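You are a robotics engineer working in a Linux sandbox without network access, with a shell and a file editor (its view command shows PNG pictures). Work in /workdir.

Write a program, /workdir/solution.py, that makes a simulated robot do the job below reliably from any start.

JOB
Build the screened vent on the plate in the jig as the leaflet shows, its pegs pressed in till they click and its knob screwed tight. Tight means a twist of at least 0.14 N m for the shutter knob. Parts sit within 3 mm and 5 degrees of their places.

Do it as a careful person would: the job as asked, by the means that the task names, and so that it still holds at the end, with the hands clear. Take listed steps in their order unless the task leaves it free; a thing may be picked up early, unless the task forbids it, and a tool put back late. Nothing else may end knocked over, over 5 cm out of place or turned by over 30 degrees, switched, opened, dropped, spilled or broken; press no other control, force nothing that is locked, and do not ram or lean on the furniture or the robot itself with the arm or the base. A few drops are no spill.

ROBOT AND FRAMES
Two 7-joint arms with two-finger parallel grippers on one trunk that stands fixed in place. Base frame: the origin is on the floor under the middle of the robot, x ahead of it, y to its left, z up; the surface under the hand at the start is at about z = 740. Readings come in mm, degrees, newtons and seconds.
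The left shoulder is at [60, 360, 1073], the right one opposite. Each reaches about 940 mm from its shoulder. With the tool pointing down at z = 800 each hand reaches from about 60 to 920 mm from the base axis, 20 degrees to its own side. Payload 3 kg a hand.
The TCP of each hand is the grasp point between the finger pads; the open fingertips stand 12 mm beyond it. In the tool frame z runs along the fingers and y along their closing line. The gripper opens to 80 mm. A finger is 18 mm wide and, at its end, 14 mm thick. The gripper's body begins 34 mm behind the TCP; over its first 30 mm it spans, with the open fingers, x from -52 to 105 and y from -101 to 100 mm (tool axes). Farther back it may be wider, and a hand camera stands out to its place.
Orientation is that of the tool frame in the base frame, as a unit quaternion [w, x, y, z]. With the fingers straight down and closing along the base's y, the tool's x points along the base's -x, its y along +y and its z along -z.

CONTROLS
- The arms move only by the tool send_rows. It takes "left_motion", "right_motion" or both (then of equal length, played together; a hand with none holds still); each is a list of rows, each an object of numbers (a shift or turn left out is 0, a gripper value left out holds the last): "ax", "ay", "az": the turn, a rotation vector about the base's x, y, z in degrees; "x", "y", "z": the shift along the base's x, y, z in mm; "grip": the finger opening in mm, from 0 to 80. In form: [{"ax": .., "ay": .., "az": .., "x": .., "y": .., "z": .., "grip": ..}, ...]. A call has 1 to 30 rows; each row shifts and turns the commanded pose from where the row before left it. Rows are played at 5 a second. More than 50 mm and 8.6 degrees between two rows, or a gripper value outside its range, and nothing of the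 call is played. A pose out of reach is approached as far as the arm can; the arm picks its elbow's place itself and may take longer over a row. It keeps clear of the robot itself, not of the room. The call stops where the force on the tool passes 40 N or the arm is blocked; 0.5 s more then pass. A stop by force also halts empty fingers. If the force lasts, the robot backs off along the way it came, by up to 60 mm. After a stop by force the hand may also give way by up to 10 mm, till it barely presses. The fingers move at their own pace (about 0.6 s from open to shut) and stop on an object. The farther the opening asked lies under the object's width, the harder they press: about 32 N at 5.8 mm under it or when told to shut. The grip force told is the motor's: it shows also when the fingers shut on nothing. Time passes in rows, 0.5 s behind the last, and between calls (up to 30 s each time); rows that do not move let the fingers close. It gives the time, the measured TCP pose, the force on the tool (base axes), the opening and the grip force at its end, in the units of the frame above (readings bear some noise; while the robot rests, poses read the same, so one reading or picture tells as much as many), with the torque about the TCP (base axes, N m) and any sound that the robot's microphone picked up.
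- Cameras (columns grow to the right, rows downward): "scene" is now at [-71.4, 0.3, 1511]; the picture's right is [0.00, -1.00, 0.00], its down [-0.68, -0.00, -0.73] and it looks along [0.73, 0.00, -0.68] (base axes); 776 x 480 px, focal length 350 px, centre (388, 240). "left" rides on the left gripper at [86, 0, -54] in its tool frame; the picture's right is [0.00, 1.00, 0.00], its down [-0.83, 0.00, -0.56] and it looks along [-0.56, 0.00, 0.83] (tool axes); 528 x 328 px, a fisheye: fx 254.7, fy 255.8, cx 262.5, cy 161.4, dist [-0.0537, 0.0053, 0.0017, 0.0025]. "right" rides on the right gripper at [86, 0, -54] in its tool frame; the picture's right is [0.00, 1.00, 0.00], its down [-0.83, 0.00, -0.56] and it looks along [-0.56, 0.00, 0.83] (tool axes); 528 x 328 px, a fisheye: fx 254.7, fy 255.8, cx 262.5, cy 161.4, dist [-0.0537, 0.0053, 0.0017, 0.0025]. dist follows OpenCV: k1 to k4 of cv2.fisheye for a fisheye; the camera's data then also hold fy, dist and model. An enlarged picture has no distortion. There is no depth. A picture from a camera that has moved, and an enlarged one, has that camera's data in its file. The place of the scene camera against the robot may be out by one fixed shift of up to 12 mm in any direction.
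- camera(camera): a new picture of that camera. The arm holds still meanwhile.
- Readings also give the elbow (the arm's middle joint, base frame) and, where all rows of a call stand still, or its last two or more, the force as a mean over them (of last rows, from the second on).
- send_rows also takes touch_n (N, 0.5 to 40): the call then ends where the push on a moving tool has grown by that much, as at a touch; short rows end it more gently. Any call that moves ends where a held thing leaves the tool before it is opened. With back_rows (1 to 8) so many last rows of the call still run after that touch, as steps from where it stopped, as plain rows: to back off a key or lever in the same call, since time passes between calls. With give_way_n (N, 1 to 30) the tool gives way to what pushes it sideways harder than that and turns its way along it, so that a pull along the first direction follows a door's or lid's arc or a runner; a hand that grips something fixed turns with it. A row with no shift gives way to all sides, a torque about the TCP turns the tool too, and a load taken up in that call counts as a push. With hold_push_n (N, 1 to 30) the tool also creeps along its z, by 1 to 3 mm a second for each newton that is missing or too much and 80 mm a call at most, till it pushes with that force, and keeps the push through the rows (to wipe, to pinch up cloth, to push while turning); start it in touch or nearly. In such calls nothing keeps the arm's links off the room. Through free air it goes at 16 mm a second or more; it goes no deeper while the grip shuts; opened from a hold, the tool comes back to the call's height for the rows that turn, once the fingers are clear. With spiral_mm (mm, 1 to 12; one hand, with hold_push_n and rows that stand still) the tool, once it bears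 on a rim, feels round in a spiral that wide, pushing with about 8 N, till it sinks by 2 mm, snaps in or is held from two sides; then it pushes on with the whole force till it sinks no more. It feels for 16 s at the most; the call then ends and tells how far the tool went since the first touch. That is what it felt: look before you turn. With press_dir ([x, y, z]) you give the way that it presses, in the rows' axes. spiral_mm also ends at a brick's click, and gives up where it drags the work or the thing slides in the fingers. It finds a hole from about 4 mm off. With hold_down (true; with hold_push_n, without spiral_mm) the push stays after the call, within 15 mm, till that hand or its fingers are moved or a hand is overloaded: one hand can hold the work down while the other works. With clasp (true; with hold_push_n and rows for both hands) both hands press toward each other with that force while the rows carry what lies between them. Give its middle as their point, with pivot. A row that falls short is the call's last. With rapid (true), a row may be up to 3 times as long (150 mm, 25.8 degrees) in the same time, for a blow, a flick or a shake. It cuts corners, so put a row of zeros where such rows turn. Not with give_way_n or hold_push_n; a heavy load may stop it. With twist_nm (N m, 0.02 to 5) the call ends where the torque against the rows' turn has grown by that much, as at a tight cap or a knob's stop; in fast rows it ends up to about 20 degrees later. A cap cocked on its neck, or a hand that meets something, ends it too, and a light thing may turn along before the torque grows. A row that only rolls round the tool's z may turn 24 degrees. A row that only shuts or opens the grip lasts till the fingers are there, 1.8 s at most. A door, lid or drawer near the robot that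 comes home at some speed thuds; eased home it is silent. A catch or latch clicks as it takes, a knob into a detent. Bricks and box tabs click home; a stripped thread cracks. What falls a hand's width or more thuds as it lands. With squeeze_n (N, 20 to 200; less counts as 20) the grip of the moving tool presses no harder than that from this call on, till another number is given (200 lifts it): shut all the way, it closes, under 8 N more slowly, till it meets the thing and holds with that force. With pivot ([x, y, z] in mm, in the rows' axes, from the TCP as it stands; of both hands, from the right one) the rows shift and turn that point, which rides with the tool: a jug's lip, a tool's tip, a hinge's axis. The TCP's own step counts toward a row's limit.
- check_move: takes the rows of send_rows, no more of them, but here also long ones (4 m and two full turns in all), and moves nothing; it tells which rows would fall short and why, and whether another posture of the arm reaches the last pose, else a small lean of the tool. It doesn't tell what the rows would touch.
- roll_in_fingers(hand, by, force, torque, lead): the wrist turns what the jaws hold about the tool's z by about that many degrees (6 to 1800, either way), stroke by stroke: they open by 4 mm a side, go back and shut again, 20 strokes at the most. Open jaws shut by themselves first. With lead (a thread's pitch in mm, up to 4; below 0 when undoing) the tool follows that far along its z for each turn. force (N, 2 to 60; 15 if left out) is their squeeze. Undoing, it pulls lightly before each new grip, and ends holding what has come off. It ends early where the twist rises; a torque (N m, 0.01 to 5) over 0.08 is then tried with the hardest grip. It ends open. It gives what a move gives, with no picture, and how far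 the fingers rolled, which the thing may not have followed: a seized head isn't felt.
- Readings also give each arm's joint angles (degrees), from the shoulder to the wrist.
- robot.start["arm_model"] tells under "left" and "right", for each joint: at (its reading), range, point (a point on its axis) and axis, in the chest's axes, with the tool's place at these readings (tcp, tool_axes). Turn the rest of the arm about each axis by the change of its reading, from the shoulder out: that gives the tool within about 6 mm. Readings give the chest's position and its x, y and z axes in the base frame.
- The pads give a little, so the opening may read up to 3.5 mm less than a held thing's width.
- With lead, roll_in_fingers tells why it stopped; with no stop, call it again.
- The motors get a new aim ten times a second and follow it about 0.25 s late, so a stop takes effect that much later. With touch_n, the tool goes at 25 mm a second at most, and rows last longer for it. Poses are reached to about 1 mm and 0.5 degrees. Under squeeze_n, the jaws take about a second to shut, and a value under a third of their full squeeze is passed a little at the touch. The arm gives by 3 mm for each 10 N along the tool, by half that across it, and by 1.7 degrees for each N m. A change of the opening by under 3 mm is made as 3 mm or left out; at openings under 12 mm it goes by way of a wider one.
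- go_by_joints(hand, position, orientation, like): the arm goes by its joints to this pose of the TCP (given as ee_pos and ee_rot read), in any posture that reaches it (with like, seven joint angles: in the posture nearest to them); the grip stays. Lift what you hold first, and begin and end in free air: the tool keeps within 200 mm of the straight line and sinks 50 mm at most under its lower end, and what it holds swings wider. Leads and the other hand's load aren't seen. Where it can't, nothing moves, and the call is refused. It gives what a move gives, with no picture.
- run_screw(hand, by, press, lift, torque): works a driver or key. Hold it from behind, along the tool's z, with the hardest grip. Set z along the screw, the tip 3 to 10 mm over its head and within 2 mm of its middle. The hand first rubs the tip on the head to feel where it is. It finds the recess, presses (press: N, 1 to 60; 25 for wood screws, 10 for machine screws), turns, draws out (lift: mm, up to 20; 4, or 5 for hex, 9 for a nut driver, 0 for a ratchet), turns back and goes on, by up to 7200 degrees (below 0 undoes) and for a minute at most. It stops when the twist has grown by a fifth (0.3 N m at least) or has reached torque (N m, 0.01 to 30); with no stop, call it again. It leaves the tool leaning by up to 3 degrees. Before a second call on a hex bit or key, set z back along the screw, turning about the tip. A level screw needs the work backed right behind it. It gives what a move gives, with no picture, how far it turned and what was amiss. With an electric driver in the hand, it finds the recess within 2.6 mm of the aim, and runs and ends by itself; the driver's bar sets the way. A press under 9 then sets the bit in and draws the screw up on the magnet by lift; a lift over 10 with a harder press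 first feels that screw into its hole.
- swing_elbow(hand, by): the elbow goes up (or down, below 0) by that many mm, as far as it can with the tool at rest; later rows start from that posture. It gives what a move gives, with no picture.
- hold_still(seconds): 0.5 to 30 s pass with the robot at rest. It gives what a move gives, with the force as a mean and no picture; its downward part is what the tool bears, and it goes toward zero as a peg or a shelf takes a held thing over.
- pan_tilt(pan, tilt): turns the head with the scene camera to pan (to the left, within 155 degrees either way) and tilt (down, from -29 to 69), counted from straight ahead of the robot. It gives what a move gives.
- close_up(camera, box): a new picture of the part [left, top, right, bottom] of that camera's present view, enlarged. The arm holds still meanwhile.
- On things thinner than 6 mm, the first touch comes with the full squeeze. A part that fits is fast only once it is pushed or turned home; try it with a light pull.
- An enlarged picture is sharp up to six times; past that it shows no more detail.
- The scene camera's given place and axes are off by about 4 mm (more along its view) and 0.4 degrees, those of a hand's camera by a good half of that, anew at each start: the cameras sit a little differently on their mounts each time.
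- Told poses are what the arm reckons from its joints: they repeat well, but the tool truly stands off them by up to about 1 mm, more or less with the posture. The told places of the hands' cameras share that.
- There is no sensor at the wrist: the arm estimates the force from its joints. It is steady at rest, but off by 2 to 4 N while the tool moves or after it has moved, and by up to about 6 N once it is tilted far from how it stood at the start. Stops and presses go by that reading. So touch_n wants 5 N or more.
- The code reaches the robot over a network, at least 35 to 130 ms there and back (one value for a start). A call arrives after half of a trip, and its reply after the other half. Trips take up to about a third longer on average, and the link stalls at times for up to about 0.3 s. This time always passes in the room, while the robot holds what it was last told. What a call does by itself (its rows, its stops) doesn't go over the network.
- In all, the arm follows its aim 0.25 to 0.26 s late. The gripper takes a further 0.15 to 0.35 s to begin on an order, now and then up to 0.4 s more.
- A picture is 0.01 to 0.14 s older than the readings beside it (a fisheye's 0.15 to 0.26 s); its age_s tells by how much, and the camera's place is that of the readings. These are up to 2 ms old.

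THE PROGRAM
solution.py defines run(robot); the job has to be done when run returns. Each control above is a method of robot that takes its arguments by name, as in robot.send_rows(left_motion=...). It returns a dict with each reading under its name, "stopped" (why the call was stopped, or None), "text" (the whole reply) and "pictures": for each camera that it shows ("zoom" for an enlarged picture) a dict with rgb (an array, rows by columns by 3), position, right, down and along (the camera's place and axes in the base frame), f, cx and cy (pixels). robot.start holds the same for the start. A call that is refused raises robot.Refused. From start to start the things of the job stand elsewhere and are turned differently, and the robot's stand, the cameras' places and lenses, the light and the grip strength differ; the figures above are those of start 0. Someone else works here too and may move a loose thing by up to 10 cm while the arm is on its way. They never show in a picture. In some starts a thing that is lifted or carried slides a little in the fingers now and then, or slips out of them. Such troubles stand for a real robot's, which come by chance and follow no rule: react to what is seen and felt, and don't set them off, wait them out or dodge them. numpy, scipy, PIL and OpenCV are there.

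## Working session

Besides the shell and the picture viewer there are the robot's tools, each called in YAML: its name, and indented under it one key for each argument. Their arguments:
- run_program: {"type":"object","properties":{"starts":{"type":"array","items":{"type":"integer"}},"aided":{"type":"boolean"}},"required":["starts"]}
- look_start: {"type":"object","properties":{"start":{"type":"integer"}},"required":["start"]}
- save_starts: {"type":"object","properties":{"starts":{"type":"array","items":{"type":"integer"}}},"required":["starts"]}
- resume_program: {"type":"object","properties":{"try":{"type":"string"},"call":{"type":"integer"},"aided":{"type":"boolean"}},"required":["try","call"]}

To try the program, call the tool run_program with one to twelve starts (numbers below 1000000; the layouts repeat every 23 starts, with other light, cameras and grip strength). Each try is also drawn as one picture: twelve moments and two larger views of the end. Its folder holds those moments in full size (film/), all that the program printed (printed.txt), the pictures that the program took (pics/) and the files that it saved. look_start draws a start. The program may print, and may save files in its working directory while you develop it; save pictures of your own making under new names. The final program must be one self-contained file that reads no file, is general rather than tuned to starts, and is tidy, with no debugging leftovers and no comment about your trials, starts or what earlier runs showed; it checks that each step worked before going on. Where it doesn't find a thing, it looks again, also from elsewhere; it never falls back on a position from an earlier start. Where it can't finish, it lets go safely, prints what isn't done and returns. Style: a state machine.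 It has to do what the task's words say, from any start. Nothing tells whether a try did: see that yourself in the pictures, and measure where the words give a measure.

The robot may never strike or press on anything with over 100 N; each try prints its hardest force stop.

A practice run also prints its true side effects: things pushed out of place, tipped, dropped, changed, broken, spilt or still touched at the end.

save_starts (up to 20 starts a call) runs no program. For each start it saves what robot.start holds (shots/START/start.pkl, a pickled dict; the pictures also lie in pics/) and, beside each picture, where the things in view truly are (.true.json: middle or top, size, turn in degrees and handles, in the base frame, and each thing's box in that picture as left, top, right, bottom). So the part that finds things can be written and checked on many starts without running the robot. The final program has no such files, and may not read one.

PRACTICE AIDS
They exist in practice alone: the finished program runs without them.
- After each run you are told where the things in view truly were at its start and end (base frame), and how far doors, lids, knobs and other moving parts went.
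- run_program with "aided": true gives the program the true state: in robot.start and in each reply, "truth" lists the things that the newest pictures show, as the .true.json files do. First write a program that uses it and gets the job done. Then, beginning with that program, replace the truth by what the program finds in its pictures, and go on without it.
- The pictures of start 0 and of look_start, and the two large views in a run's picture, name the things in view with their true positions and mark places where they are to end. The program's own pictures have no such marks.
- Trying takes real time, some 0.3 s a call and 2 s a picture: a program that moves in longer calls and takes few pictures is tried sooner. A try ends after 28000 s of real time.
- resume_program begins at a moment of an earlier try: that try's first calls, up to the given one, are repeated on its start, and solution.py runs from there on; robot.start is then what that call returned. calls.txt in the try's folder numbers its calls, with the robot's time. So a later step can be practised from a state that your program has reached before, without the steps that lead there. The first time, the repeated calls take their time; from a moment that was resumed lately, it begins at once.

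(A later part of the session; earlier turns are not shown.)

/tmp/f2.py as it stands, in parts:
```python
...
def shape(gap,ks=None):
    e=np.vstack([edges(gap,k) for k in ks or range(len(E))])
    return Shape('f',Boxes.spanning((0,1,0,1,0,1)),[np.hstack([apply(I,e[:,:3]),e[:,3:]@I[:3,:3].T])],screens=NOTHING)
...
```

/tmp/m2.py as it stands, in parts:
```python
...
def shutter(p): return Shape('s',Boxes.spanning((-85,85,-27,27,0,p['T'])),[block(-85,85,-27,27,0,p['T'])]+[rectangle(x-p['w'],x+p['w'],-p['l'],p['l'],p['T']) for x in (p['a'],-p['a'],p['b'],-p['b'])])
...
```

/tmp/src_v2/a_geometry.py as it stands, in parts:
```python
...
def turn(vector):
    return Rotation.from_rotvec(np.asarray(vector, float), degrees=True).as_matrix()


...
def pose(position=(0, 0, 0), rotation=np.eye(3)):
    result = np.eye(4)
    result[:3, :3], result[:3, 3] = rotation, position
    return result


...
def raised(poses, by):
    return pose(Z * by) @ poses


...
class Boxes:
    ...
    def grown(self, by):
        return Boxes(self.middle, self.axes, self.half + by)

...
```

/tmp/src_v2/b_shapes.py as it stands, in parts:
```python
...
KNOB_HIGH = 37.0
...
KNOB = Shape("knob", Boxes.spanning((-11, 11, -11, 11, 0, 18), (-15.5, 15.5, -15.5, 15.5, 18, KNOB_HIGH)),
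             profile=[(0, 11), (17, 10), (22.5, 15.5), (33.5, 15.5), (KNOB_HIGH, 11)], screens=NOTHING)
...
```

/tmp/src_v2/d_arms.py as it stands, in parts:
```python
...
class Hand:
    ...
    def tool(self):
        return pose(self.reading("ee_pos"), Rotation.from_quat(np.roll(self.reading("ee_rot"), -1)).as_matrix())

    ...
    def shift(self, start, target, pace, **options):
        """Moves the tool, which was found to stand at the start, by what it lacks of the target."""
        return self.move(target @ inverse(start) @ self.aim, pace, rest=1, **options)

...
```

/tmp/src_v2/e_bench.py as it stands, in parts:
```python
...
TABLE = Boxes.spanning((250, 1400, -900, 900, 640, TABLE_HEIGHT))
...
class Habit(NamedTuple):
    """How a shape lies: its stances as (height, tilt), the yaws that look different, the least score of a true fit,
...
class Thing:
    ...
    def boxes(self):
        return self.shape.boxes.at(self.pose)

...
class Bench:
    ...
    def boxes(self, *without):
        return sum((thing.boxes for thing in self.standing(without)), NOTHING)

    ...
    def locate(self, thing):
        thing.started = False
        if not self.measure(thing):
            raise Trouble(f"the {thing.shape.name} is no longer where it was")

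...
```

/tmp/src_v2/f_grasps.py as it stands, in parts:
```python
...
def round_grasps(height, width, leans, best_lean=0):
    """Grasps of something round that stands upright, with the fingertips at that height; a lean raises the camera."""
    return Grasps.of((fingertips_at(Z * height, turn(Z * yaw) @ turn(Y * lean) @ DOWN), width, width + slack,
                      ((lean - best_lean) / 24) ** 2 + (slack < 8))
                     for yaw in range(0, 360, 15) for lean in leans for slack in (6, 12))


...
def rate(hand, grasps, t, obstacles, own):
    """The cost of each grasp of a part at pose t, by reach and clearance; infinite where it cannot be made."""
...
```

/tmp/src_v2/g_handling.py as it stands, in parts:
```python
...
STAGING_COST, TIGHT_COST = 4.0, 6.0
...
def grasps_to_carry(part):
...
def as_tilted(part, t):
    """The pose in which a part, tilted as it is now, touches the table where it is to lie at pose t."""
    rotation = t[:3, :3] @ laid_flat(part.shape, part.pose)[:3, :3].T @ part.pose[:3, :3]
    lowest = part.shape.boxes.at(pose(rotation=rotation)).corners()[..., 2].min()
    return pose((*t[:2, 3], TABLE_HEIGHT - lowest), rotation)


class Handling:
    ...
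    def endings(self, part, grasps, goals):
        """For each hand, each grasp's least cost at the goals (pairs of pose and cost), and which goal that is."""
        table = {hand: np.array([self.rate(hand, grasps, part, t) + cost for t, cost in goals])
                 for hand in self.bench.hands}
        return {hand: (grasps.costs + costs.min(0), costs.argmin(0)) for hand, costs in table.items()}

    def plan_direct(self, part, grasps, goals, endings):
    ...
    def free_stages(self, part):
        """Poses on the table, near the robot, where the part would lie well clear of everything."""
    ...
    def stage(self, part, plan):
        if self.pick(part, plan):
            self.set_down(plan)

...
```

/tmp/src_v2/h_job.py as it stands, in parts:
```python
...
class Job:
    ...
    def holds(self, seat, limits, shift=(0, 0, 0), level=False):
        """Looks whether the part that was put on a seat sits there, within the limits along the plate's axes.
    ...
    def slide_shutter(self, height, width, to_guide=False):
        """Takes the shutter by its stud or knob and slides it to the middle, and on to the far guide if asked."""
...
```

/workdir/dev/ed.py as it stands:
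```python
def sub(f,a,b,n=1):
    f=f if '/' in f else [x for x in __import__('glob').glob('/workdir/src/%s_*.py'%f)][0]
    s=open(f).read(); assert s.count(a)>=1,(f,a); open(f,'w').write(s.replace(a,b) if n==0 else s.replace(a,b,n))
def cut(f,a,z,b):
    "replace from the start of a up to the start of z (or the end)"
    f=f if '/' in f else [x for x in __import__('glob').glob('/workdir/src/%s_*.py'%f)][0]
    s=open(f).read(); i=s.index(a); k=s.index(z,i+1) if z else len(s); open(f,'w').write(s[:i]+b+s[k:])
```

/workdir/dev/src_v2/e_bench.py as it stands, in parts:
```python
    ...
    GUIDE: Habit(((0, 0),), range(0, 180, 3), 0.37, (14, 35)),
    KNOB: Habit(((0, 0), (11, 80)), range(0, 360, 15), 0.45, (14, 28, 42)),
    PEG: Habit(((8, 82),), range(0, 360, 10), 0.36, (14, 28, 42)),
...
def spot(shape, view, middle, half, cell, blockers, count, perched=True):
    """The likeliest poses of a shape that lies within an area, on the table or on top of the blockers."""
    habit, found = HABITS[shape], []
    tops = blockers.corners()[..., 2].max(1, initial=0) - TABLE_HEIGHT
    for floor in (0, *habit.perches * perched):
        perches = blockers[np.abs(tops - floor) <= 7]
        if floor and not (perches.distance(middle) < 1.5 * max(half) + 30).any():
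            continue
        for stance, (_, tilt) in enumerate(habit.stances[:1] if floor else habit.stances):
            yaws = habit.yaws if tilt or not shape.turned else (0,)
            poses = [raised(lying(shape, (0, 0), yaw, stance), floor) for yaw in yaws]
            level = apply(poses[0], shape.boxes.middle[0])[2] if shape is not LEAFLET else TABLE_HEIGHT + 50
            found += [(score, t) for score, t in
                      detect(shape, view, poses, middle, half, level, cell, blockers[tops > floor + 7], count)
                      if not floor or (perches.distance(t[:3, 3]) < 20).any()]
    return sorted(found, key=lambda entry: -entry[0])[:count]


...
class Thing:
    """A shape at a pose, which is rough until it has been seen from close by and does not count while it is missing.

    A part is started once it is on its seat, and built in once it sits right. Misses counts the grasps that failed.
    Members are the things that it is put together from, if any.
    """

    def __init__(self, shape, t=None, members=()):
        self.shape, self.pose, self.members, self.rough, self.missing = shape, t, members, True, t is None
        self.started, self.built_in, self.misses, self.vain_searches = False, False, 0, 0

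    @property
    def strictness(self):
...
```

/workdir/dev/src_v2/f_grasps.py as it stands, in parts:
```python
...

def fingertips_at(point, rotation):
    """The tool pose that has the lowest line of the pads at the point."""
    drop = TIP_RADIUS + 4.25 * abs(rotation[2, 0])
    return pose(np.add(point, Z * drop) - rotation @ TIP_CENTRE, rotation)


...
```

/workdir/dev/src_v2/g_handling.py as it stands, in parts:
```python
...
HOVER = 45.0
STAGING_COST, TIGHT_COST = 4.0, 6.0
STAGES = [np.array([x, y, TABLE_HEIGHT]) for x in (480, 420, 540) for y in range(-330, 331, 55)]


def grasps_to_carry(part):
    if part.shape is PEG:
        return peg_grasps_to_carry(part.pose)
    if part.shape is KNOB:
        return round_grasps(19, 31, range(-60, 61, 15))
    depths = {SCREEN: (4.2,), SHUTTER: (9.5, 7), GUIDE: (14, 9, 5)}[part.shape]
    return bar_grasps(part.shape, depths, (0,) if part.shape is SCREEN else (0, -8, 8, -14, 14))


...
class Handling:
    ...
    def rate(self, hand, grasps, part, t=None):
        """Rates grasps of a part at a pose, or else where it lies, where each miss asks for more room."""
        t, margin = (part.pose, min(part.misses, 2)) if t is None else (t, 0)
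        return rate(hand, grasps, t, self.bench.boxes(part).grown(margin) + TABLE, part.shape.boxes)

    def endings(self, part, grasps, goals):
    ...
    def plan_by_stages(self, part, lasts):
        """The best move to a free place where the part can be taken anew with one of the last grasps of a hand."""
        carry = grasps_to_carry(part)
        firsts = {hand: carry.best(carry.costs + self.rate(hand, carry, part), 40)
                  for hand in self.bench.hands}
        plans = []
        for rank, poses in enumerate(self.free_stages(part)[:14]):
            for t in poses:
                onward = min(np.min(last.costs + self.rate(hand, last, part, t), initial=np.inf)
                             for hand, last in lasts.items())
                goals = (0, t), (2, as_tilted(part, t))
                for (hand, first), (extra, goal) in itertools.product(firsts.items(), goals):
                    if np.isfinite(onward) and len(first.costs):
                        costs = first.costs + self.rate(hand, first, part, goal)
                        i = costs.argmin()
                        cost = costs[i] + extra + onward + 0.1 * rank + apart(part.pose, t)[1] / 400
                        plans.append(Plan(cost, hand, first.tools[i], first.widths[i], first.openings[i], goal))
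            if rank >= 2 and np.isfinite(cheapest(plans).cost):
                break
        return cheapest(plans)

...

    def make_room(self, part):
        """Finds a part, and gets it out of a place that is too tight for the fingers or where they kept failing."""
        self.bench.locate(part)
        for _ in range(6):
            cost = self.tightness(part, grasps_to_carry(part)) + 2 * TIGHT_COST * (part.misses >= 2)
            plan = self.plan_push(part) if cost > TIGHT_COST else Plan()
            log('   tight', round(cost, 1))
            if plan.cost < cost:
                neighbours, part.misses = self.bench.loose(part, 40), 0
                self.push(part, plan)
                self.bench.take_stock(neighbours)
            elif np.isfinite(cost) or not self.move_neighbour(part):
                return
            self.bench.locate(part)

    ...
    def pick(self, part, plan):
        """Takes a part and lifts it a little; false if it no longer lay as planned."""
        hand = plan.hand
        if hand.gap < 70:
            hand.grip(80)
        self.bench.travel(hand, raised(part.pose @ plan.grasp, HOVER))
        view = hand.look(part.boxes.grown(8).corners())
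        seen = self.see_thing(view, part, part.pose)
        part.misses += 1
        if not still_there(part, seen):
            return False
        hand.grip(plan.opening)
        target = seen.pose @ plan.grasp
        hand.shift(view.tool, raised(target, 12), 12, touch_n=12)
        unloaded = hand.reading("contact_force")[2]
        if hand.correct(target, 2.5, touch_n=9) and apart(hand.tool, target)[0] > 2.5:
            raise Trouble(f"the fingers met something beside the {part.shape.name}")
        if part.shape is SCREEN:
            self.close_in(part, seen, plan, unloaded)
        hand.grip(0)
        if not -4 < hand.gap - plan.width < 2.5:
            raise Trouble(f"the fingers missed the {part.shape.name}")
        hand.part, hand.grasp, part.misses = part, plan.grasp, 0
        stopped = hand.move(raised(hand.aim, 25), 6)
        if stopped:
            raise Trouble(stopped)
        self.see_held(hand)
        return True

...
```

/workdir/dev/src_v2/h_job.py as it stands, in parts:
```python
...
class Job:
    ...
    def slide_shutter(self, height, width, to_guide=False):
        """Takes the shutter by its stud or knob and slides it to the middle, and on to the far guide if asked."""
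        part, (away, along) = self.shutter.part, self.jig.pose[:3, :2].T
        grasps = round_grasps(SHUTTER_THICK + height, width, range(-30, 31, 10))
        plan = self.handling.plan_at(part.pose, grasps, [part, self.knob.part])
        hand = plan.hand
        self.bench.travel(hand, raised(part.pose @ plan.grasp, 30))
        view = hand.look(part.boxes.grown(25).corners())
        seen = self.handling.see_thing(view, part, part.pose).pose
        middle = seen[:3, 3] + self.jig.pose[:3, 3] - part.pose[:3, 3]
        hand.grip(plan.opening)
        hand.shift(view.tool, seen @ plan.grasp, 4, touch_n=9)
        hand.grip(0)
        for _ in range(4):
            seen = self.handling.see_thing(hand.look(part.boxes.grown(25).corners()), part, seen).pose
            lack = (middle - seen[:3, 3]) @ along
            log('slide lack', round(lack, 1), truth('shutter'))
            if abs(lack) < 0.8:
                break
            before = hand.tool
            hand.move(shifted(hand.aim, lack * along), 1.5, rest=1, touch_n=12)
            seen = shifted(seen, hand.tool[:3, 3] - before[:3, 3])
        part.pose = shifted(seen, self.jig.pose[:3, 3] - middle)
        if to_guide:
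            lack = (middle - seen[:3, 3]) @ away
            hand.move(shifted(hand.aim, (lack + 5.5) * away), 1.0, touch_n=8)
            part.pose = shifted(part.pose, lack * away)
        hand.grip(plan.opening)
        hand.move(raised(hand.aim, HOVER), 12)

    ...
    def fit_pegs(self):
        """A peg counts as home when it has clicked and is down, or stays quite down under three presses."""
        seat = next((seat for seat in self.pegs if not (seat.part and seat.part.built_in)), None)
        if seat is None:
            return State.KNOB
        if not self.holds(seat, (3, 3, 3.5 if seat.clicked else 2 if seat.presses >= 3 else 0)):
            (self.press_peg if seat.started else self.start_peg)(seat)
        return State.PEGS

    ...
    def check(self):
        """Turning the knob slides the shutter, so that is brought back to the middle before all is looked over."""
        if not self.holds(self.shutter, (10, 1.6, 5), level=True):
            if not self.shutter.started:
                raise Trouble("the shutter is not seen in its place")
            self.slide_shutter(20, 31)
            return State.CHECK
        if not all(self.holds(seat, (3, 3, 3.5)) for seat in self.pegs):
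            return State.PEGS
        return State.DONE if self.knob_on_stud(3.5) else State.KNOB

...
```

```bash
cd /workdir; PYTHONPATH=dev python - <<'E'
from ed import *
# shutter centring
sub('h',"presses","pushes",0)
sub('h',"stays quite down under three pushes","stays quite down under three presses")
sub('h',"if not self.holds(self.shutter, (10, 1.6, 5), level=True):","if not self.holds(self.shutter, (10, 1.1 if self.shutter.pushes < 2 else 1.8, 5), level=True):")
sub('h',"            self.slide_shutter(20, 31)\n","            self.slide_shutter(20, 31)\n            self.shutter.pushes += 1\n")
sub('h',"if abs(lack) < 0.8:","if abs(lack) < 0.7:")
# grasps that failed
sub('e',"""    A part is started once it is on its seat, and built in once it sits right. Misses counts the grasps that failed.
    Members are the things that it is put together from, if any.""","""    A part is started once it is on its seat, and built in once it sits right. Misses counts the tries to take it that
    failed, and bad grasps are the tool poses at which they did. Members are the things that it is made up of, if any.""")
sub('e',"""self.started, self.built_in, self.misses, self.vain_searches = False, False, 0, 0
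""","""self.started, self.built_in, self.misses, self.bad_grasps, self.vain_searches = False, False, 0, [], 0
""")
sub('g','''        """Rates grasps of a part at a pose, or else where it lies, where each miss asks for more room."""
        t, margin = (part.pose, min(part.misses, 2)) if t is None else (t, 0)
        return rate(hand, grasps, t, self.bench.boxes(part).grown(margin) + TABLE, part.shape.boxes)
''','''        """Rates grasps of a part at a pose, or else where it lies, where a miss asks for more room and another way."""
        t, margin, bad = (part.pose, min(part.misses, 2), part.bad_grasps) if t is None else (t, 0, [])
        costs = rate(hand, grasps, t, self.bench.boxes(part).grown(margin) + TABLE, part.shape.boxes)
        return costs + BAD_GRASP_COST * sum(alike(t @ grasps.tools, tool) for tool in bad)
''')
sub('g',"STAGING_COST, TIGHT_COST = 4.0, 6.0","STAGING_COST, TIGHT_COST, BAD_GRASP_COST = 4.0, 6.0, 3.0")
sub('g',"""        target = seen.pose @ plan.grasp
        hand.shift(view.tool, raised(target, 12), 12, touch_n=12)
        unloaded""","""        target = seen.pose @ plan.grasp
        part.bad_grasps.append(target)
        hand.shift(view.tool, raised(target, 12), 12, touch_n=12)
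        unloaded""")
sub('g',"hand.part, hand.grasp, part.misses = part, plan.grasp, 0","hand.part, hand.grasp, part.misses, part.bad_grasps = part, plan.grasp, 0, []")
sub('f','''def fingertips_at(''','''def alike(tools, tool):
    """Which of the tool poses put the fingers about where the given one does."""
    return ((np.linalg.norm(tools[:, :3, 3] - tool[:3, 3], axis=1) < 9)
            & (np.abs(tools[:, :3, 1] @ tool[:3, 1]) > np.cos(np.radians(12))))


def fingertips_at(''')
# knob on its head or lying on something
sub('e',"KNOB: Habit(((0, 0), (11, 80)),","KNOB: Habit(((0, 0), (11, 80), (KNOB_HIGH, 180)),")
sub('e',"enumerate(habit.stances[:1] if floor else habit.stances):","enumerate(habit.stances[:1] if floor and not shape.turned else habit.stances):")
sub('e',"yaws = habit.yaws if tilt or not shape.turned else (0,)","yaws = habit.yaws if tilt % 180 or not shape.turned else (0,)")
sub('g',"return round_grasps(19, 31, range(-60, 61, 15))","return round_grasps(19, 31, (*range(-60, 61, 15), -140, -135, 135, 140))")
sub('g','''    def make_room(self, part):
        """Finds a part, and gets it out of a place that is too tight for the fingers or where they kept failing."""
        self.bench.locate(part)
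        for _ in range(6):
''','''    def lay_over(self, knob):
        """Lays a knob that stands on its head on its side, from where it can be stood up."""
        carry, tipped = grasps_to_carry(knob), pose(Z * 18, turn(Y * 100))
        goals = [(t @ tipped, rank) for rank, poses in enumerate(self.free_stages(knob)[:3]) for t in poses]
        plan = self.plan_direct(knob, carry, goals, self.endings(knob, carry, goals))
        if np.isfinite(plan.cost):
            self.stage(knob, plan)
            self.bench.locate(knob)

    def make_room(self, part):
        """Finds a part, and gets it out of a place that is too tight for the fingers or where they kept failing."""
        self.bench.locate(part)
        for _ in range(6):
''')
E
grep -n "DROP" runs/038_start69/log.txt runs/038_start71/log.txt runs/038_start73/log.txt | cut -c1-140; grep -n "STATE" runs/038_start69/log.txt | awk '{printf "%s:%s ",$2,$4}' | cut -c1-600; ls runs/038_start69/state*.pkl | wc -l
```

```text
runs/038_start69/log.txt:137: 125  DROP screen <682.2 110.3 823.2 y6.9 z[-0.49, -0.06, -0.87]>
runs/038_start69/log.txt:425: 392  DROP guide <821.6 -151.0 837.0 y-67.3 z[-0.07, 0.34, -0.94]>
runs/038_start69/log.txt:808: 703  DROP knob <781.2 -78.8 858.1 y-210.5 z[0.44, -0.25, -0.86]>
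runs/038_start71/log.txt:195: 168  DROP shutter <766.3 373.7 813.2 y-41.2 z[-0.2, 0.16, -0.97]>
runs/038_start71/log.txt:314: 254   DROP peg <503.1 -53.5 815.3 y-88.2 z[-0.0, -0.0, -1.0]>
runs/038_start71/log.txt:391: 317   DROP peg <570.0 94.6 810.0 y-5.2 z[-0.0, -0.0, -1.0]>
runs/038_start71/log.txt:866: 708  DROP knob <807.3 70.3 852.4 y-180.0 z[0.5, -0.0, -0.86]>
runs/038_start73/log.txt:327: 315   DROP peg <504.3 60.5 814.7 y-92.7 z[-0.01, -0.19, -0.98]>
runs/038_start73/log.txt:398: 372   DROP peg <589.7 230.6 810.8 y-93.8 z[0.01, 0.05, -1.0]>
runs/038_start73/log.txt:465: 419   DROP knob <755.2 183.9 848.4 y-167.9 z[0.5, 0.1, -0.86]>
runs/038_start73/log.txt:672: 653  DROP guide <697.5 8.1 815.1 y-11.7 z[0.17, -0.03, -0.98]>
0:SURVEY 107:SCREEN 253:SCREEN 278:SCREEN 292:SCREEN 297:SHUTTER 322:SHUTTER 327:CLEAR 373:CLEAR 373:FAR_GUIDE 426:FAR_GUIDE 475:FAR_GUIDE 482:NEAR_GUIDE 524:NEAR_GUIDE 529:PEGS 552:PEGS 563:PEGS 568:PEGS 589:PEGS 600:PEGS 606:PEGS 629:PEGS 640:PEGS 646:PEGS 667:PEGS 678:PEGS 683:PEGS 683:KNOB 826:KNOB 948:KNOB STATE: STATE: STATE: STATE: STATE: STATE: STATE: STATE: STATE: 
37
```

```bash
cd /workdir; PYTHONPATH=dev python - <<'E'
from ed import *
cut('g','    def lay_over(','    def make_room(','')
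sub('g',"        return round_grasps(19, 31, (*range(-60, 61, 15), -140, -135, 135, 140))","        upright = 180 * on_its_head(part)\n        return round_grasps(19, 31, range(upright - 60, upright + 61, 15), upright)")
sub('g','''def grasps_to_carry(part):''','''def on_its_head(part):
    return part.shape is KNOB and part.pose[2, 2] < -0.7


def grasps_to_carry(part):''')
sub('g',"                goals = (0, t), (2, as_tilted(part, t))\n","                goals = [(0, t @ KNOB_ON_SIDE)] if on_its_head(part) else [(0, t), (2, as_tilted(part, t))]\n")
sub('g','''        """The best move to a free place where the part can be taken anew with one of the last grasps of a hand."""''','''        """The best move to a free place where the part can be taken anew with one of the last grasps of a hand.

        A knob that stands on its head is turned over in two such moves.
        """''')
sub('g',"STAGES = [","KNOB_ON_SIDE = pose(Z * 21.5, turn(Y * 100))\nSTAGES = [")
E
cat >> dev/harness.py <<'E'
def upgrade(j):
    for t in j.bench.things: t.__dict__.setdefault('bad_grasps',[])
    for s in [j.screen,j.shutter,j.far_guide,j.near_guide,j.knob,*j.pegs]: s.__dict__.setdefault('pushes',s.__dict__.get('presses',0))
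    return j
_load=load
def load(*a): return upgrade(_load(*a))
E
sed -n 800,830p runs/038_start69/log.txt | cut -c1-200; grep -n "^ *\(703\|704\|705\|826\) " runs/038_start69/calls.txt | cut -c1-160; head -3 runs/038_start69/calls.txt | cut -c1-200
```

```text
 694    joints right [6.0, 46.0, -2.0, 84.0, 3.0, 79.0, 3.0] [631.14, 0.98, 0.02, 3.54]
 695     = see_thing Fit 0.70/0.72 <657.2 -303.9 740.0 y0.0 z[-0.0, 0.0, 1.0]> 
 697      > send_rows right 6 {'touch_n': 12} [660.9, -304.5, 784.3] F [-0.9, 0.6, 1.1] T [-0.17, -0.03, 0.13] gap 43.0 
 698      > send_rows right 8 {'touch_n': 9} [660.7, -303.2, 773.2] F [0.8, 0.5, -1.3] T [-0.12, 0.21, 0.1] gap 43.0 
 701       held Fit 0.54/0.56 <657.2 -303.4 765.1 y0.1 z[-0.01, 0.0, 1.0]> moved <0.5 -0.0 -0.0 y0.0 z[-0.0, -0.0, 1.0]>
 701    =  True 
 701   =  Plan 0.0 right g<3.5 0.0 32.7 y0.0 z[-0.5, 0.0, -0.87]> op43 goal<810.0 -32.4 784.5 y-180.1 z[0.0, 0.0, 1.0]> 
 702    > send_rows right 22 {} [781.2, -78.8, 858.1] F [-3.0, -0.3, -0.8] T [0.3, -0.26, -0.22] gap 41.5 heard: thud
 703  DROP knob <781.2 -78.8 858.1 y-210.5 z[0.44, -0.25, -0.86]>
 703  joints right [17.0, 49.0, 10.0, 81.0, -51.0, 42.0, -91.0] [635.66, 0.54, -0.29, -98.84]
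 703  TROUBLE dropped knob
 704  take_stock [knob<784.0 -80.3 740.0 y-210.5 z[-0.0, -0.0, 1.0]>]
 704   measure knob<784.0 -80.3 740.0 y-210.5 z[-0.0, -0.0, 1.0]>
 706    joints right [-4.0, 43.0, 24.0, 102.0, -50.0, 15.0, -125.0] [557.46, 0.14, -0.0, -159.52]
 707       seen 1 None [642.0, -145.0, 758.0] yaw47.0 tilt180 [740.0, 777.0]
 707    =  False 
 708   joints right [-24.0, -24.0, -6.0, 158.0, -3.0, 46.0, -27.0] [302.77, 0.72, 0.0, -29.8]
 716   measure knob<784.0 -80.3 740.0 y-210.5 z[-0.0, -0.0, 1.0]> <660.6 -152.6 751.0 y-192.2 z[-0.96, 0.21, 0.17]>
 717    joints right [0.0, 24.0, 18.0, 124.0, -19.0, 21.0, -147.0] [472.86, 0.34, -0.0, -160.37]
 718       seen 1 Fit 0.46/0.48 <643.3 -149.8 732.7 y-0.5 z[-0.09, 0.13, 0.99]> [642.0, -145.0, 758.0] yaw47.0 tilt180 [740.0, 777.0]
 719    joints right [-6.0, 17.0, 21.0, 136.0, -16.0, 17.0, -152.0] [419.46, 0.28, 0.01, -164.39]
 720       seen 2 None [642.0, -145.0, 758.0] yaw47.0 tilt180 [740.0, 777.0]
 720    =  False 
 720   measure knob<784.0 -80.3 740.0 y-210.5 z[-0.0, -0.0, 1.0]> <636.8 -146.9 740.0 y0.0 z[-0.0, 0.0, 1.0]>
 721    joints right [-1.0, 23.0, 20.0, 126.0, -19.0, 22.0, -147.0] [467.53, 0.35, 0.0, -160.31]
 722       seen 1 Fit 0.53/0.54 <644.3 -147.4 729.9 y-0.2 z[-0.15, 0.03, 0.99]> [642.0, -145.0, 758.0] yaw47.0 tilt180 [740.0, 777.0]
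 723    joints right [-7.0, 18.0, 21.0, 136.0, -17.0, 17.0, -151.0] [419.13, 0.27, 0.01, -164.9]
 724       seen 2 None [642.0, -145.0, 758.0] yaw47.0 tilt180 [740.0, 777.0]
 724    =  False 
 724   measure knob<784.0 -80.3 740.0 y-210.5 z[-0.0, -0.0, 1.0]> <827.2 144.4 751.0 y-268.6 z[-0.02, 0.98, 0.17]>
 725    joints right [-29.0, -24.0, -1.0, 158.0, -0.0, 46.0, -29.0] [302.76, 0.72, -0.0, -29.43]
703:703 1531.2 s send_rows
704:704 1533.2 s send_rows
705:705 1534.5 s send_rows
826:826 1893.9 s close_up
1 2.8 s send_rows
2 3.0 s close_up
3 3.1 s close_up
```

```bash
cd /workdir; ls runs/038_start69/state68*.pkl runs/038_start69/state826.pkl; dev/stub "'038_start69',683"; cat solution.py
```

```text
runs/038_start69/state683.pkl
runs/038_start69/state826.pkl
import sys; sys.path.insert(0,'/workdir/dev')
from harness import *
def run(robot): go(robot,'038_start69',683)
```

resume_program:
  try: "038_start69"
  call: 704
  aided: true

```text
start 69: the program ran to its end; ended at 1964 s after 225 calls; force stops 0; side effects: none; picture: runs/041_start69/film.png
truly, at the start (base frame, mm): insect screen middle [810.0, 188.0, 756.0], turned 0.0 degrees; slotted shutter middle [726.0, 310.0, 759.0], turned 122.0 degrees; rebated guide middle [777.0, -210.0, 749.0], turned -4.0 degrees; rebated guide middle [844.0, -379.0, 749.0], turned 128.0 degrees; headed peg middle [571.0, -111.0, 747.0], turned -136.0 degrees; headed peg middle [591.0, -180.0, 747.0], turned -86.0 degrees; headed peg middle [593.0, 170.0, 747.0], turned -179.0 degrees; headed peg middle [700.0, -30.0, 747.0], turned -73.0 degrees; shutter knob middle [657.0, -303.0, 758.0], turned -9.0 degrees; vent plate middle [810.0, -30.0, 760.0], turned -90.0 degrees
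truly, at the end (base frame, mm): insect screen middle [811.0, -30.0, 765.0], turned -90.0 degrees; slotted shutter middle [811.0, -30.0, 779.0], turned -90.0 degrees; rebated guide middle [771.0, -30.0, 777.0], turned 90.0 degrees; rebated guide middle [850.0, -30.0, 777.0], turned -90.0 degrees; headed peg middle [767.0, 54.0, 777.0], turned -168.0 degrees; headed peg middle [767.0, -116.0, 777.0], turned 171.0 degrees; headed peg middle [853.0, -116.0, 777.0], turned -97.0 degrees; headed peg middle [853.0, 54.0, 778.0], turned 138.0 degrees; shutter knob middle [608.0, -87.0, 758.0], turned 62.0 degrees
the knob: the knob is no longer where it was
the knob: the knob cannot be taken where it lies
the knob: the knob cannot be taken where it lies
the knob: the knob cannot be taken where it lies
the knob: the knob cannot be taken where it lies
the knob: the knob cannot be taken where it lies
the knob: the knob cannot be taken where it lies
the knob: the knob cannot be taken where it lies
the knob: the knob cannot be taken where it lies
the knob: the knob cannot be taken where it lies
the knob: the knob cannot be taken where it lies
the knob: the knob cannot be taken where it lies
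Not done: the knob, tightening the knob, the last check
```

```bash
cd /workdir; W=170 dev/lg 041 683 760 | head -60
```

```text
 683 STATE KNOB
 690 holds Fit 0.52/0.58 <809.9 -31.9 766.6 y-90.0> [0.5 0.6 0.8] plate [-0.2 0.4 -0.8] [811.0, -30.0, 779.0] yaw-90.0 tilt0 [768.0, 790.0]
 692 seen 1 None [642.0, -145.0, 758.0] yaw47.0 tilt180 [740.0, 777.0]
 692 = False 
 692 TROUBLE the knob is no longer where it was
 693 take_stock [knob<656.2 -303.6 740.0 y-0.0 z[0.01, -0.02, 1.0]>]
 695 seen 1 None [642.0, -145.0, 758.0] yaw47.0 tilt180 [740.0, 777.0]
 695 = False 
 704 measure knob<656.2 -303.6 740.0 y-0.0 z[0.01, -0.02, 1.0]> <643.5 -148.6 777.0 y0.0 z[0.0, 0.0, -1.0]>
 706 seen 1 Fit 0.65/0.65 <640.9 -147.4 775.7 y0.0 z[-0.0, 0.0, -1.0]> [642.0, -145.0, 758.0] yaw47.0 tilt180 [740.0, 777.0]
 708 seen 2 Fit 0.58/0.58 <641.1 -146.7 777.2 y0.1 z[-0.0, -0.03, -1.0]> [642.0, -145.0, 758.0] yaw47.0 tilt180 [740.0, 777.0]
 708 STATE KNOB
 712 holds Fit 0.53/0.63 <810.2 -31.8 767.2 y-90.0> [0.5 0.4 0.4] plate [-0.2 0.6 -0.4] [811.0, -30.0, 779.0] yaw-90.0 tilt0 [768.0, 790.0]
 714 seen 1 Fit 0.65/0.65 <640.1 -147.0 775.4 y0.1 z[-0.0, 0.0, -1.0]> [642.0, -145.0, 758.0] yaw47.0 tilt180 [740.0, 777.0]
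 716 seen 2 Fit 0.60/0.60 <641.2 -147.4 778.0 y-0.1 z[0.0, 0.02, -1.0]> [642.0, -145.0, 758.0] yaw47.0 tilt180 [740.0, 777.0]
 716 tight 0.0
 716 = plan_direct Plan inf left g<-3.5 0.0 32.7 y0.0 z[0.5, 0.0, -0.87]> op37 goal<810.0 -32.4 784.5 y-0.1> 
 716 = plan_by_stages Plan inf left g<0.0 -0.0 16.5 y-15.0> op43 goal<480.0 -55.0 761.5 y0.0 z[0.98, 0.0, -0.17]> 
 716 TROUBLE the knob cannot be taken where it lies
 716 take_stock [knob<641.2 -147.4 778.0 y-0.1 z[0.0, 0.02, -1.0]>]
 718 seen 1 Fit 0.64/0.63 <640.6 -146.5 775.7 y0.0 z[-0.0, 0.0, -1.0]> [642.0, -145.0, 758.0] yaw47.0 tilt180 [740.0, 777.0]
 720 seen 2 Fit 0.66/0.66 <640.8 -146.6 776.1 y0.0 z[-0.0, 0.0, -1.0]> [642.0, -145.0, 758.0] yaw47.0 tilt180 [740.0, 777.0]
 720 STATE KNOB
 724 holds Fit 0.56/0.65 <810.2 -32.0 767.9 y-90.2> [0.4 0.3 0.2] plate [-0.1 0.5 0.1] [811.0, -30.0, 779.0] yaw-90.0 tilt0 [768.0, 790.0]
 726 seen 1 Fit 0.63/0.63 <640.6 -146.7 775.4 y0.0 z[-0.0, 0.0, -1.0]> [642.0, -145.0, 758.0] yaw47.0 tilt180 [740.0, 777.0]
 728 seen 2 Fit 0.65/0.65 <640.9 -146.8 776.6 y-0.0 z[-0.0, 0.0, -1.0]> [642.0, -145.0, 758.0] yaw47.0 tilt180 [740.0, 777.0]
 728 tight 0.0
 728 = plan_direct Plan inf left g<-3.5 0.0 32.7 y0.0 z[0.5, 0.0, -0.87]> op37 goal<810.0 -32.5 784.5 y-0.1> 
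 728 = plan_by_stages Plan inf left g<0.0 -0.0 16.5 y-15.0> op43 goal<480.0 -55.0 761.5 y0.0 z[0.98, 0.0, -0.17]> 
 728 TROUBLE the knob cannot be taken where it lies
 728 take_stock [knob<641.0 -146.8 777.0 y-0.0 z[-0.0, 0.0, -1.0]>]
 730 seen 1 Fit 0.64/0.64 <640.5 -146.7 775.6 y0.0 z[-0.0, 0.0, -1.0]> [642.0, -145.0, 758.0] yaw47.0 tilt180 [740.0, 777.0]
 732 seen 2 Fit 0.64/0.64 <640.9 -146.7 776.9 y0.0 z[-0.0, 0.0, -1.0]> [642.0, -145.0, 758.0] yaw47.0 tilt180 [740.0, 777.0]
 732 STATE KNOB
 736 holds Fit 0.55/0.60 <810.3 -31.7 766.8 y-90.1> [0.5 0.6 0.9] plate [-0.1 0.5 -0.2] [811.0, -30.0, 779.0] yaw-90.0 tilt0 [768.0, 790.0]
 738 seen 1 Fit 0.62/0.61 <640.5 -146.4 775.6 y0.0 z[-0.0, 0.0, -1.0]> [642.0, -145.0, 758.0] yaw47.0 tilt180 [740.0, 777.0]
 740 seen 2 Fit 0.66/0.67 <641.2 -146.8 777.2 y0.1 z[-0.01, 0.01, -1.0]> [642.0, -145.0, 758.0] yaw47.0 tilt180 [740.0, 777.0]
 740 plan_push knob<641.2 -146.8 777.2 y0.1 z[-0.01, 0.01, -1.0]>
 740 tight 12.0
 740 push knob<641.2 -146.8 777.2 y0.1 z[-0.01, 0.01, -1.0]> Plan -4.5 right g<673.2 -137.9 759.6 y0.0 z[0.0, 0.0, -1.0]> op0 goal<652.0 -143.6 759.6 y0.0 z[0.0, 0.0, -1.
 742 = see_thing Fit 0.53/0.53 <641.9 -146.5 777.1 y-2.3 z[0.01, -0.0, -1.0]> 
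 744 > right 6 {'touch_n': 12} [674.2, -137.6, 772.0] F [-2.2, 1.1, 0.5] T [0.05, -0.15, -0.03] gap 0.0 
 745 > right 10 {'touch_n': 8} [674.3, -137.6, 758.8] F [-0.8, 0.1, 0.0] T [0.02, -0.01, 0.05] gap 0.0 
 745 pushing from <674.3 -137.6 758.8 y0.1 z[0.0, -0.01, -1.0]> <673.9 -137.6 759.6 y0.0 z[0.0, 0.0, -1.0]>
 746 > right 10 {'touch_n': 9} [652.6, -142.5, 759.7] F [-0.9, 1.0, -1.0] T [0.08, -0.01, -0.11] gap 0.0 
 748 take_stock []
 751 seen 1 Fit 0.62/0.62 <627.1 -147.1 775.3 y-0.0 z[-0.0, 0.0, -1.0]> [628.0, -146.0, 758.0] yaw46.0 tilt180 [740.0, 777.0]
 753 seen 2 Fit 0.66/0.66 <627.2 -147.1 775.9 y0.0 z[-0.0, 0.0, -1.0]> [628.0, -146.0, 758.0] yaw46.0 tilt180 [740.0, 777.0]
 753 tight 0.0
 753 = plan_direct Plan inf left g<-3.5 0.0 32.7 y0.0 z[0.5, 0.0, -0.87]> op37 goal<810.0 -32.2 784.5 y-0.1> 
 753 = plan_by_stages Plan inf left g<0.0 -0.0 16.5 y-15.0> op43 goal<480.0 -55.0 761.5 y0.0 z[0.98, 0.0, -0.17]> 
 753 TROUBLE the knob cannot be taken where it lies
 753 take_stock [knob<627.4 -147.3 777.0 y0.0 z[-0.0, 0.0, -1.0]>]
 755 seen 1 Fit 0.63/0.62 <627.3 -147.3 775.6 y0.0 z[-0.0, 0.0, -1.0]> [628.0, -146.0, 758.0] yaw46.0 tilt180 [740.0, 777.0]
 757 seen 2 Fit 0.65/0.65 <627.4 -147.2 776.1 y0.0 z[-0.0, 0.0, -1.0]> [628.0, -146.0, 758.0] yaw46.0 tilt180 [740.0, 777.0]
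 757 STATE KNOB
```

```bash
cd /workdir; PYTHONPATH=dev python - <<'E'
from ed import *
sub('g',"        upright = 180 * on_its_head(part)\n        return round_grasps(19, 31, range(upright - 60, upright + 61, 15), upright)",
"        return round_grasps(19, 31, *((135, 140, 220, 225), 180) if on_its_head(part) else (range(-60, 61, 15), 0))")
sub('g',"""    if part.shape is KNOB:
        return round_grasps(19, 31, *((135, 140, 220, 225), 180) if on_its_head(part) else (range(-60, 61, 15), 0))""",
"""    if on_its_head(part):
        return round_grasps(19, 31, (135, 140, 220, 225), 180)
    if part.shape is KNOB:
        return round_grasps(19, 31, range(-60, 61, 15))""")
sub('g',"KNOB_ON_SIDE = pose(Z * 21.5, turn(Y * 100))","KNOB_ON_SIDE = [pose(Z * 21.5, turn(Y * 100) @ turn(Z * spin)) for spin in range(0, 360, 30)]")
sub('g',"                goals = [(0, t @ KNOB_ON_SIDE)] if on_its_head(part) else [(0, t), (2, as_tilted(part, t))]\n",
"""                goals = ([(0, t @ tipped) for tipped in KNOB_ON_SIDE] if on_its_head(part) else
                         [(0, t), (2, as_tilted(part, t))])
""")
E
```

```text
(no output)
```

resume_program:
  try: "038_start69"
  call: 704
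  aided: true

```text
start 69: the program ran to its end; ended at 2250 s after 303 calls; force stops 0; side effects: none; picture: runs/042_start69/film.png
truly, at the start (base frame, mm): insect screen middle [810.0, 188.0, 756.0], turned 0.0 degrees; slotted shutter middle [726.0, 310.0, 759.0], turned 122.0 degrees; rebated guide middle [777.0, -210.0, 749.0], turned -4.0 degrees; rebated guide middle [844.0, -379.0, 749.0], turned 128.0 degrees; headed peg middle [571.0, -111.0, 747.0], turned -136.0 degrees; headed peg middle [591.0, -180.0, 747.0], turned -86.0 degrees; headed peg middle [593.0, 170.0, 747.0], turned -179.0 degrees; headed peg middle [700.0, -30.0, 747.0], turned -73.0 degrees; shutter knob middle [657.0, -303.0, 758.0], turned -9.0 degrees; vent plate middle [810.0, -30.0, 760.0], turned -90.0 degrees
truly, at the end (base frame, mm): insect screen middle [810.0, -30.0, 765.0], turned -90.0 degrees; slotted shutter middle [810.0, -30.0, 779.0], turned -90.0 degrees; rebated guide middle [770.0, -30.0, 777.0], turned 90.0 degrees; rebated guide middle [850.0, -31.0, 777.0], turned -90.0 degrees; headed peg middle [767.0, 55.0, 777.0], turned -168.0 degrees; headed peg middle [767.0, -115.0, 777.0], turned 171.0 degrees; headed peg middle [853.0, -116.0, 777.0], turned -97.0 degrees; headed peg middle [853.0, 54.0, 778.0], turned 138.0 degrees; shutter knob middle [810.0, -30.0, 797.0], turned -78.0 degrees
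the knob: the knob is no longer where it was
The vent is built.
```

```bash
cd /workdir; cat solution.py
W=190 dev/lg 042 708 790 | grep -E "STATE|pick|set_down|seen 2|TROUBLE|plan_by|held" | head -24; grep -n "STATE KNOB" runs/038_start71/log.txt | head -2; grep -A4 "DROP knob" runs/038_start71/log.txt | cut -c1-140
```

```text
import sys; sys.path.insert(0,'/workdir/dev')
from harness import *
def run(robot): go(robot,'038_start69',683)
 708 seen 2 Fit 0.64/0.65 <640.9 -146.6 776.7 y-0.0 z[-0.0, 0.0, -1.0]> [642.0, -145.0, 758.0] yaw47.0 tilt180 [740.0, 777.0]
 708 STATE KNOB
 716 seen 2 Fit 0.61/0.62 <640.8 -146.7 776.7 y0.0 z[-0.0, 0.0, -1.0]> [642.0, -145.0, 758.0] yaw47.0 tilt180 [740.0, 777.0]
 716 = plan_by_stages Plan 5.5 left g<4.9 -0.0 21.6 y-180.0 z[-0.71, 0.0, 0.71]> op43 goal<480.0 -55.0 761.5 y60.0 z[-0.49, -0.85, -0.17]> 
 716 pick knob<640.9 -146.7 777.0 y0.0 z[-0.0, 0.0, -1.0]> Plan 5.5 left g<4.9 -0.0 21.6 y-180.0 z[-0.71, 0.0, 0.71]> op43 goal<480.0 -55.0 761.5 y60.0 z[-0.49, -0.85, -0.17]>
 725 held Fit 0.61/0.66 <640.3 -145.6 801.9 y-0.4 z[-0.0, 0.0, -1.0]> moved <1.1 -0.1 0.3 y0.0>
 725 set_down Plan 5.5 left g<4.9 -0.0 21.6 y-180.0 z[-0.71, 0.0, 0.71]> op43 goal<480.0 -55.0 761.5 y60.0 z[-0.49, -0.85, -0.17]>
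 736 seen 2 Fit 0.53/0.54 <489.4 -48.3 753.1 y-118.7 z[-0.47, -0.86, 0.17]> [480.0, -64.0, 754.0] yaw158.0 tilt76 [730.0, 778.0]
 736 pick knob<488.5 -48.5 751.0 y-118.8 z[-0.47, -0.86, 0.17]> Plan 6.8 left g<-3.5 0.0 32.7 y0.0 z[0.5, 0.0, -0.87]> op43 goal<810.0 -32.4 784.5 y-0.1>
 746 seen 2 Fit 0.53/0.54 <489.2 -48.2 752.3 y-118.0 z[-0.46, -0.86, 0.2]> [480.0, -64.0, 754.0] yaw158.0 tilt76 [730.0, 778.0]
 746 pick knob<489.2 -48.2 752.3 y-118.0 z[-0.46, -0.86, 0.2]> Plan 6.3 left g<-3.5 0.0 32.7 y0.0 z[0.5, 0.0, -0.87]> op43 goal<810.0 -32.4 784.5 y-0.1>
 754 seen 2 Fit 0.49/0.50 <489.5 -48.4 752.7 y-118.5 z[-0.47, -0.86, 0.2]> [480.0, -64.0, 754.0] yaw158.0 tilt76 [730.0, 778.0]
 762 seen 2 Fit 0.53/0.53 <489.2 -48.5 752.1 y-117.7 z[-0.45, -0.86, 0.22]> [480.0, -64.0, 754.0] yaw158.0 tilt76 [730.0, 778.0]
 762 pick knob<489.2 -48.5 752.1 y-117.8 z[-0.45, -0.86, 0.22]> Plan 6.3 left g<-3.5 0.0 32.7 y0.0 z[0.5, 0.0, -0.87]> op43 goal<810.0 -32.4 784.5 y-0.1>
 770 seen 2 Fit 0.54/0.54 <489.1 -48.3 751.9 y-117.8 z[-0.45, -0.86, 0.22]> [480.0, -64.0, 754.0] yaw158.0 tilt76 [730.0, 778.0]
 770 pick knob<489.1 -48.3 751.9 y-117.8 z[-0.45, -0.86, 0.22]> Plan 6.3 left g<-3.5 0.0 32.7 y0.0 z[0.5, 0.0, -0.87]> op43 goal<810.0 -32.4 784.5 y-0.1>
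 778 seen 2 Fit 0.53/0.54 <489.2 -48.4 752.0 y-117.9 z[-0.46, -0.86, 0.22]> [480.0, -64.0, 754.0] yaw158.0 tilt76 [730.0, 778.0]
845: 690  STATE KNOB
963: 819  STATE KNOB
 708  DROP knob <807.3 70.3 852.4 y-180.0 z[0.5, -0.0, -0.86]>
 708  joints left [6.0, 54.0, 19.0, 80.0, -55.0, 28.0, -121.0] [634.19, 0.31, 0.15, -137.92]
 708  TROUBLE dropped knob
 709  take_stock [knob<809.9 70.2 740.0 y-180.0 z[-0.0, 0.0, 1.0]>]
 709   measure knob<809.9 70.2 740.0 y-180.0 z[-0.0, 0.0, 1.0]>
```

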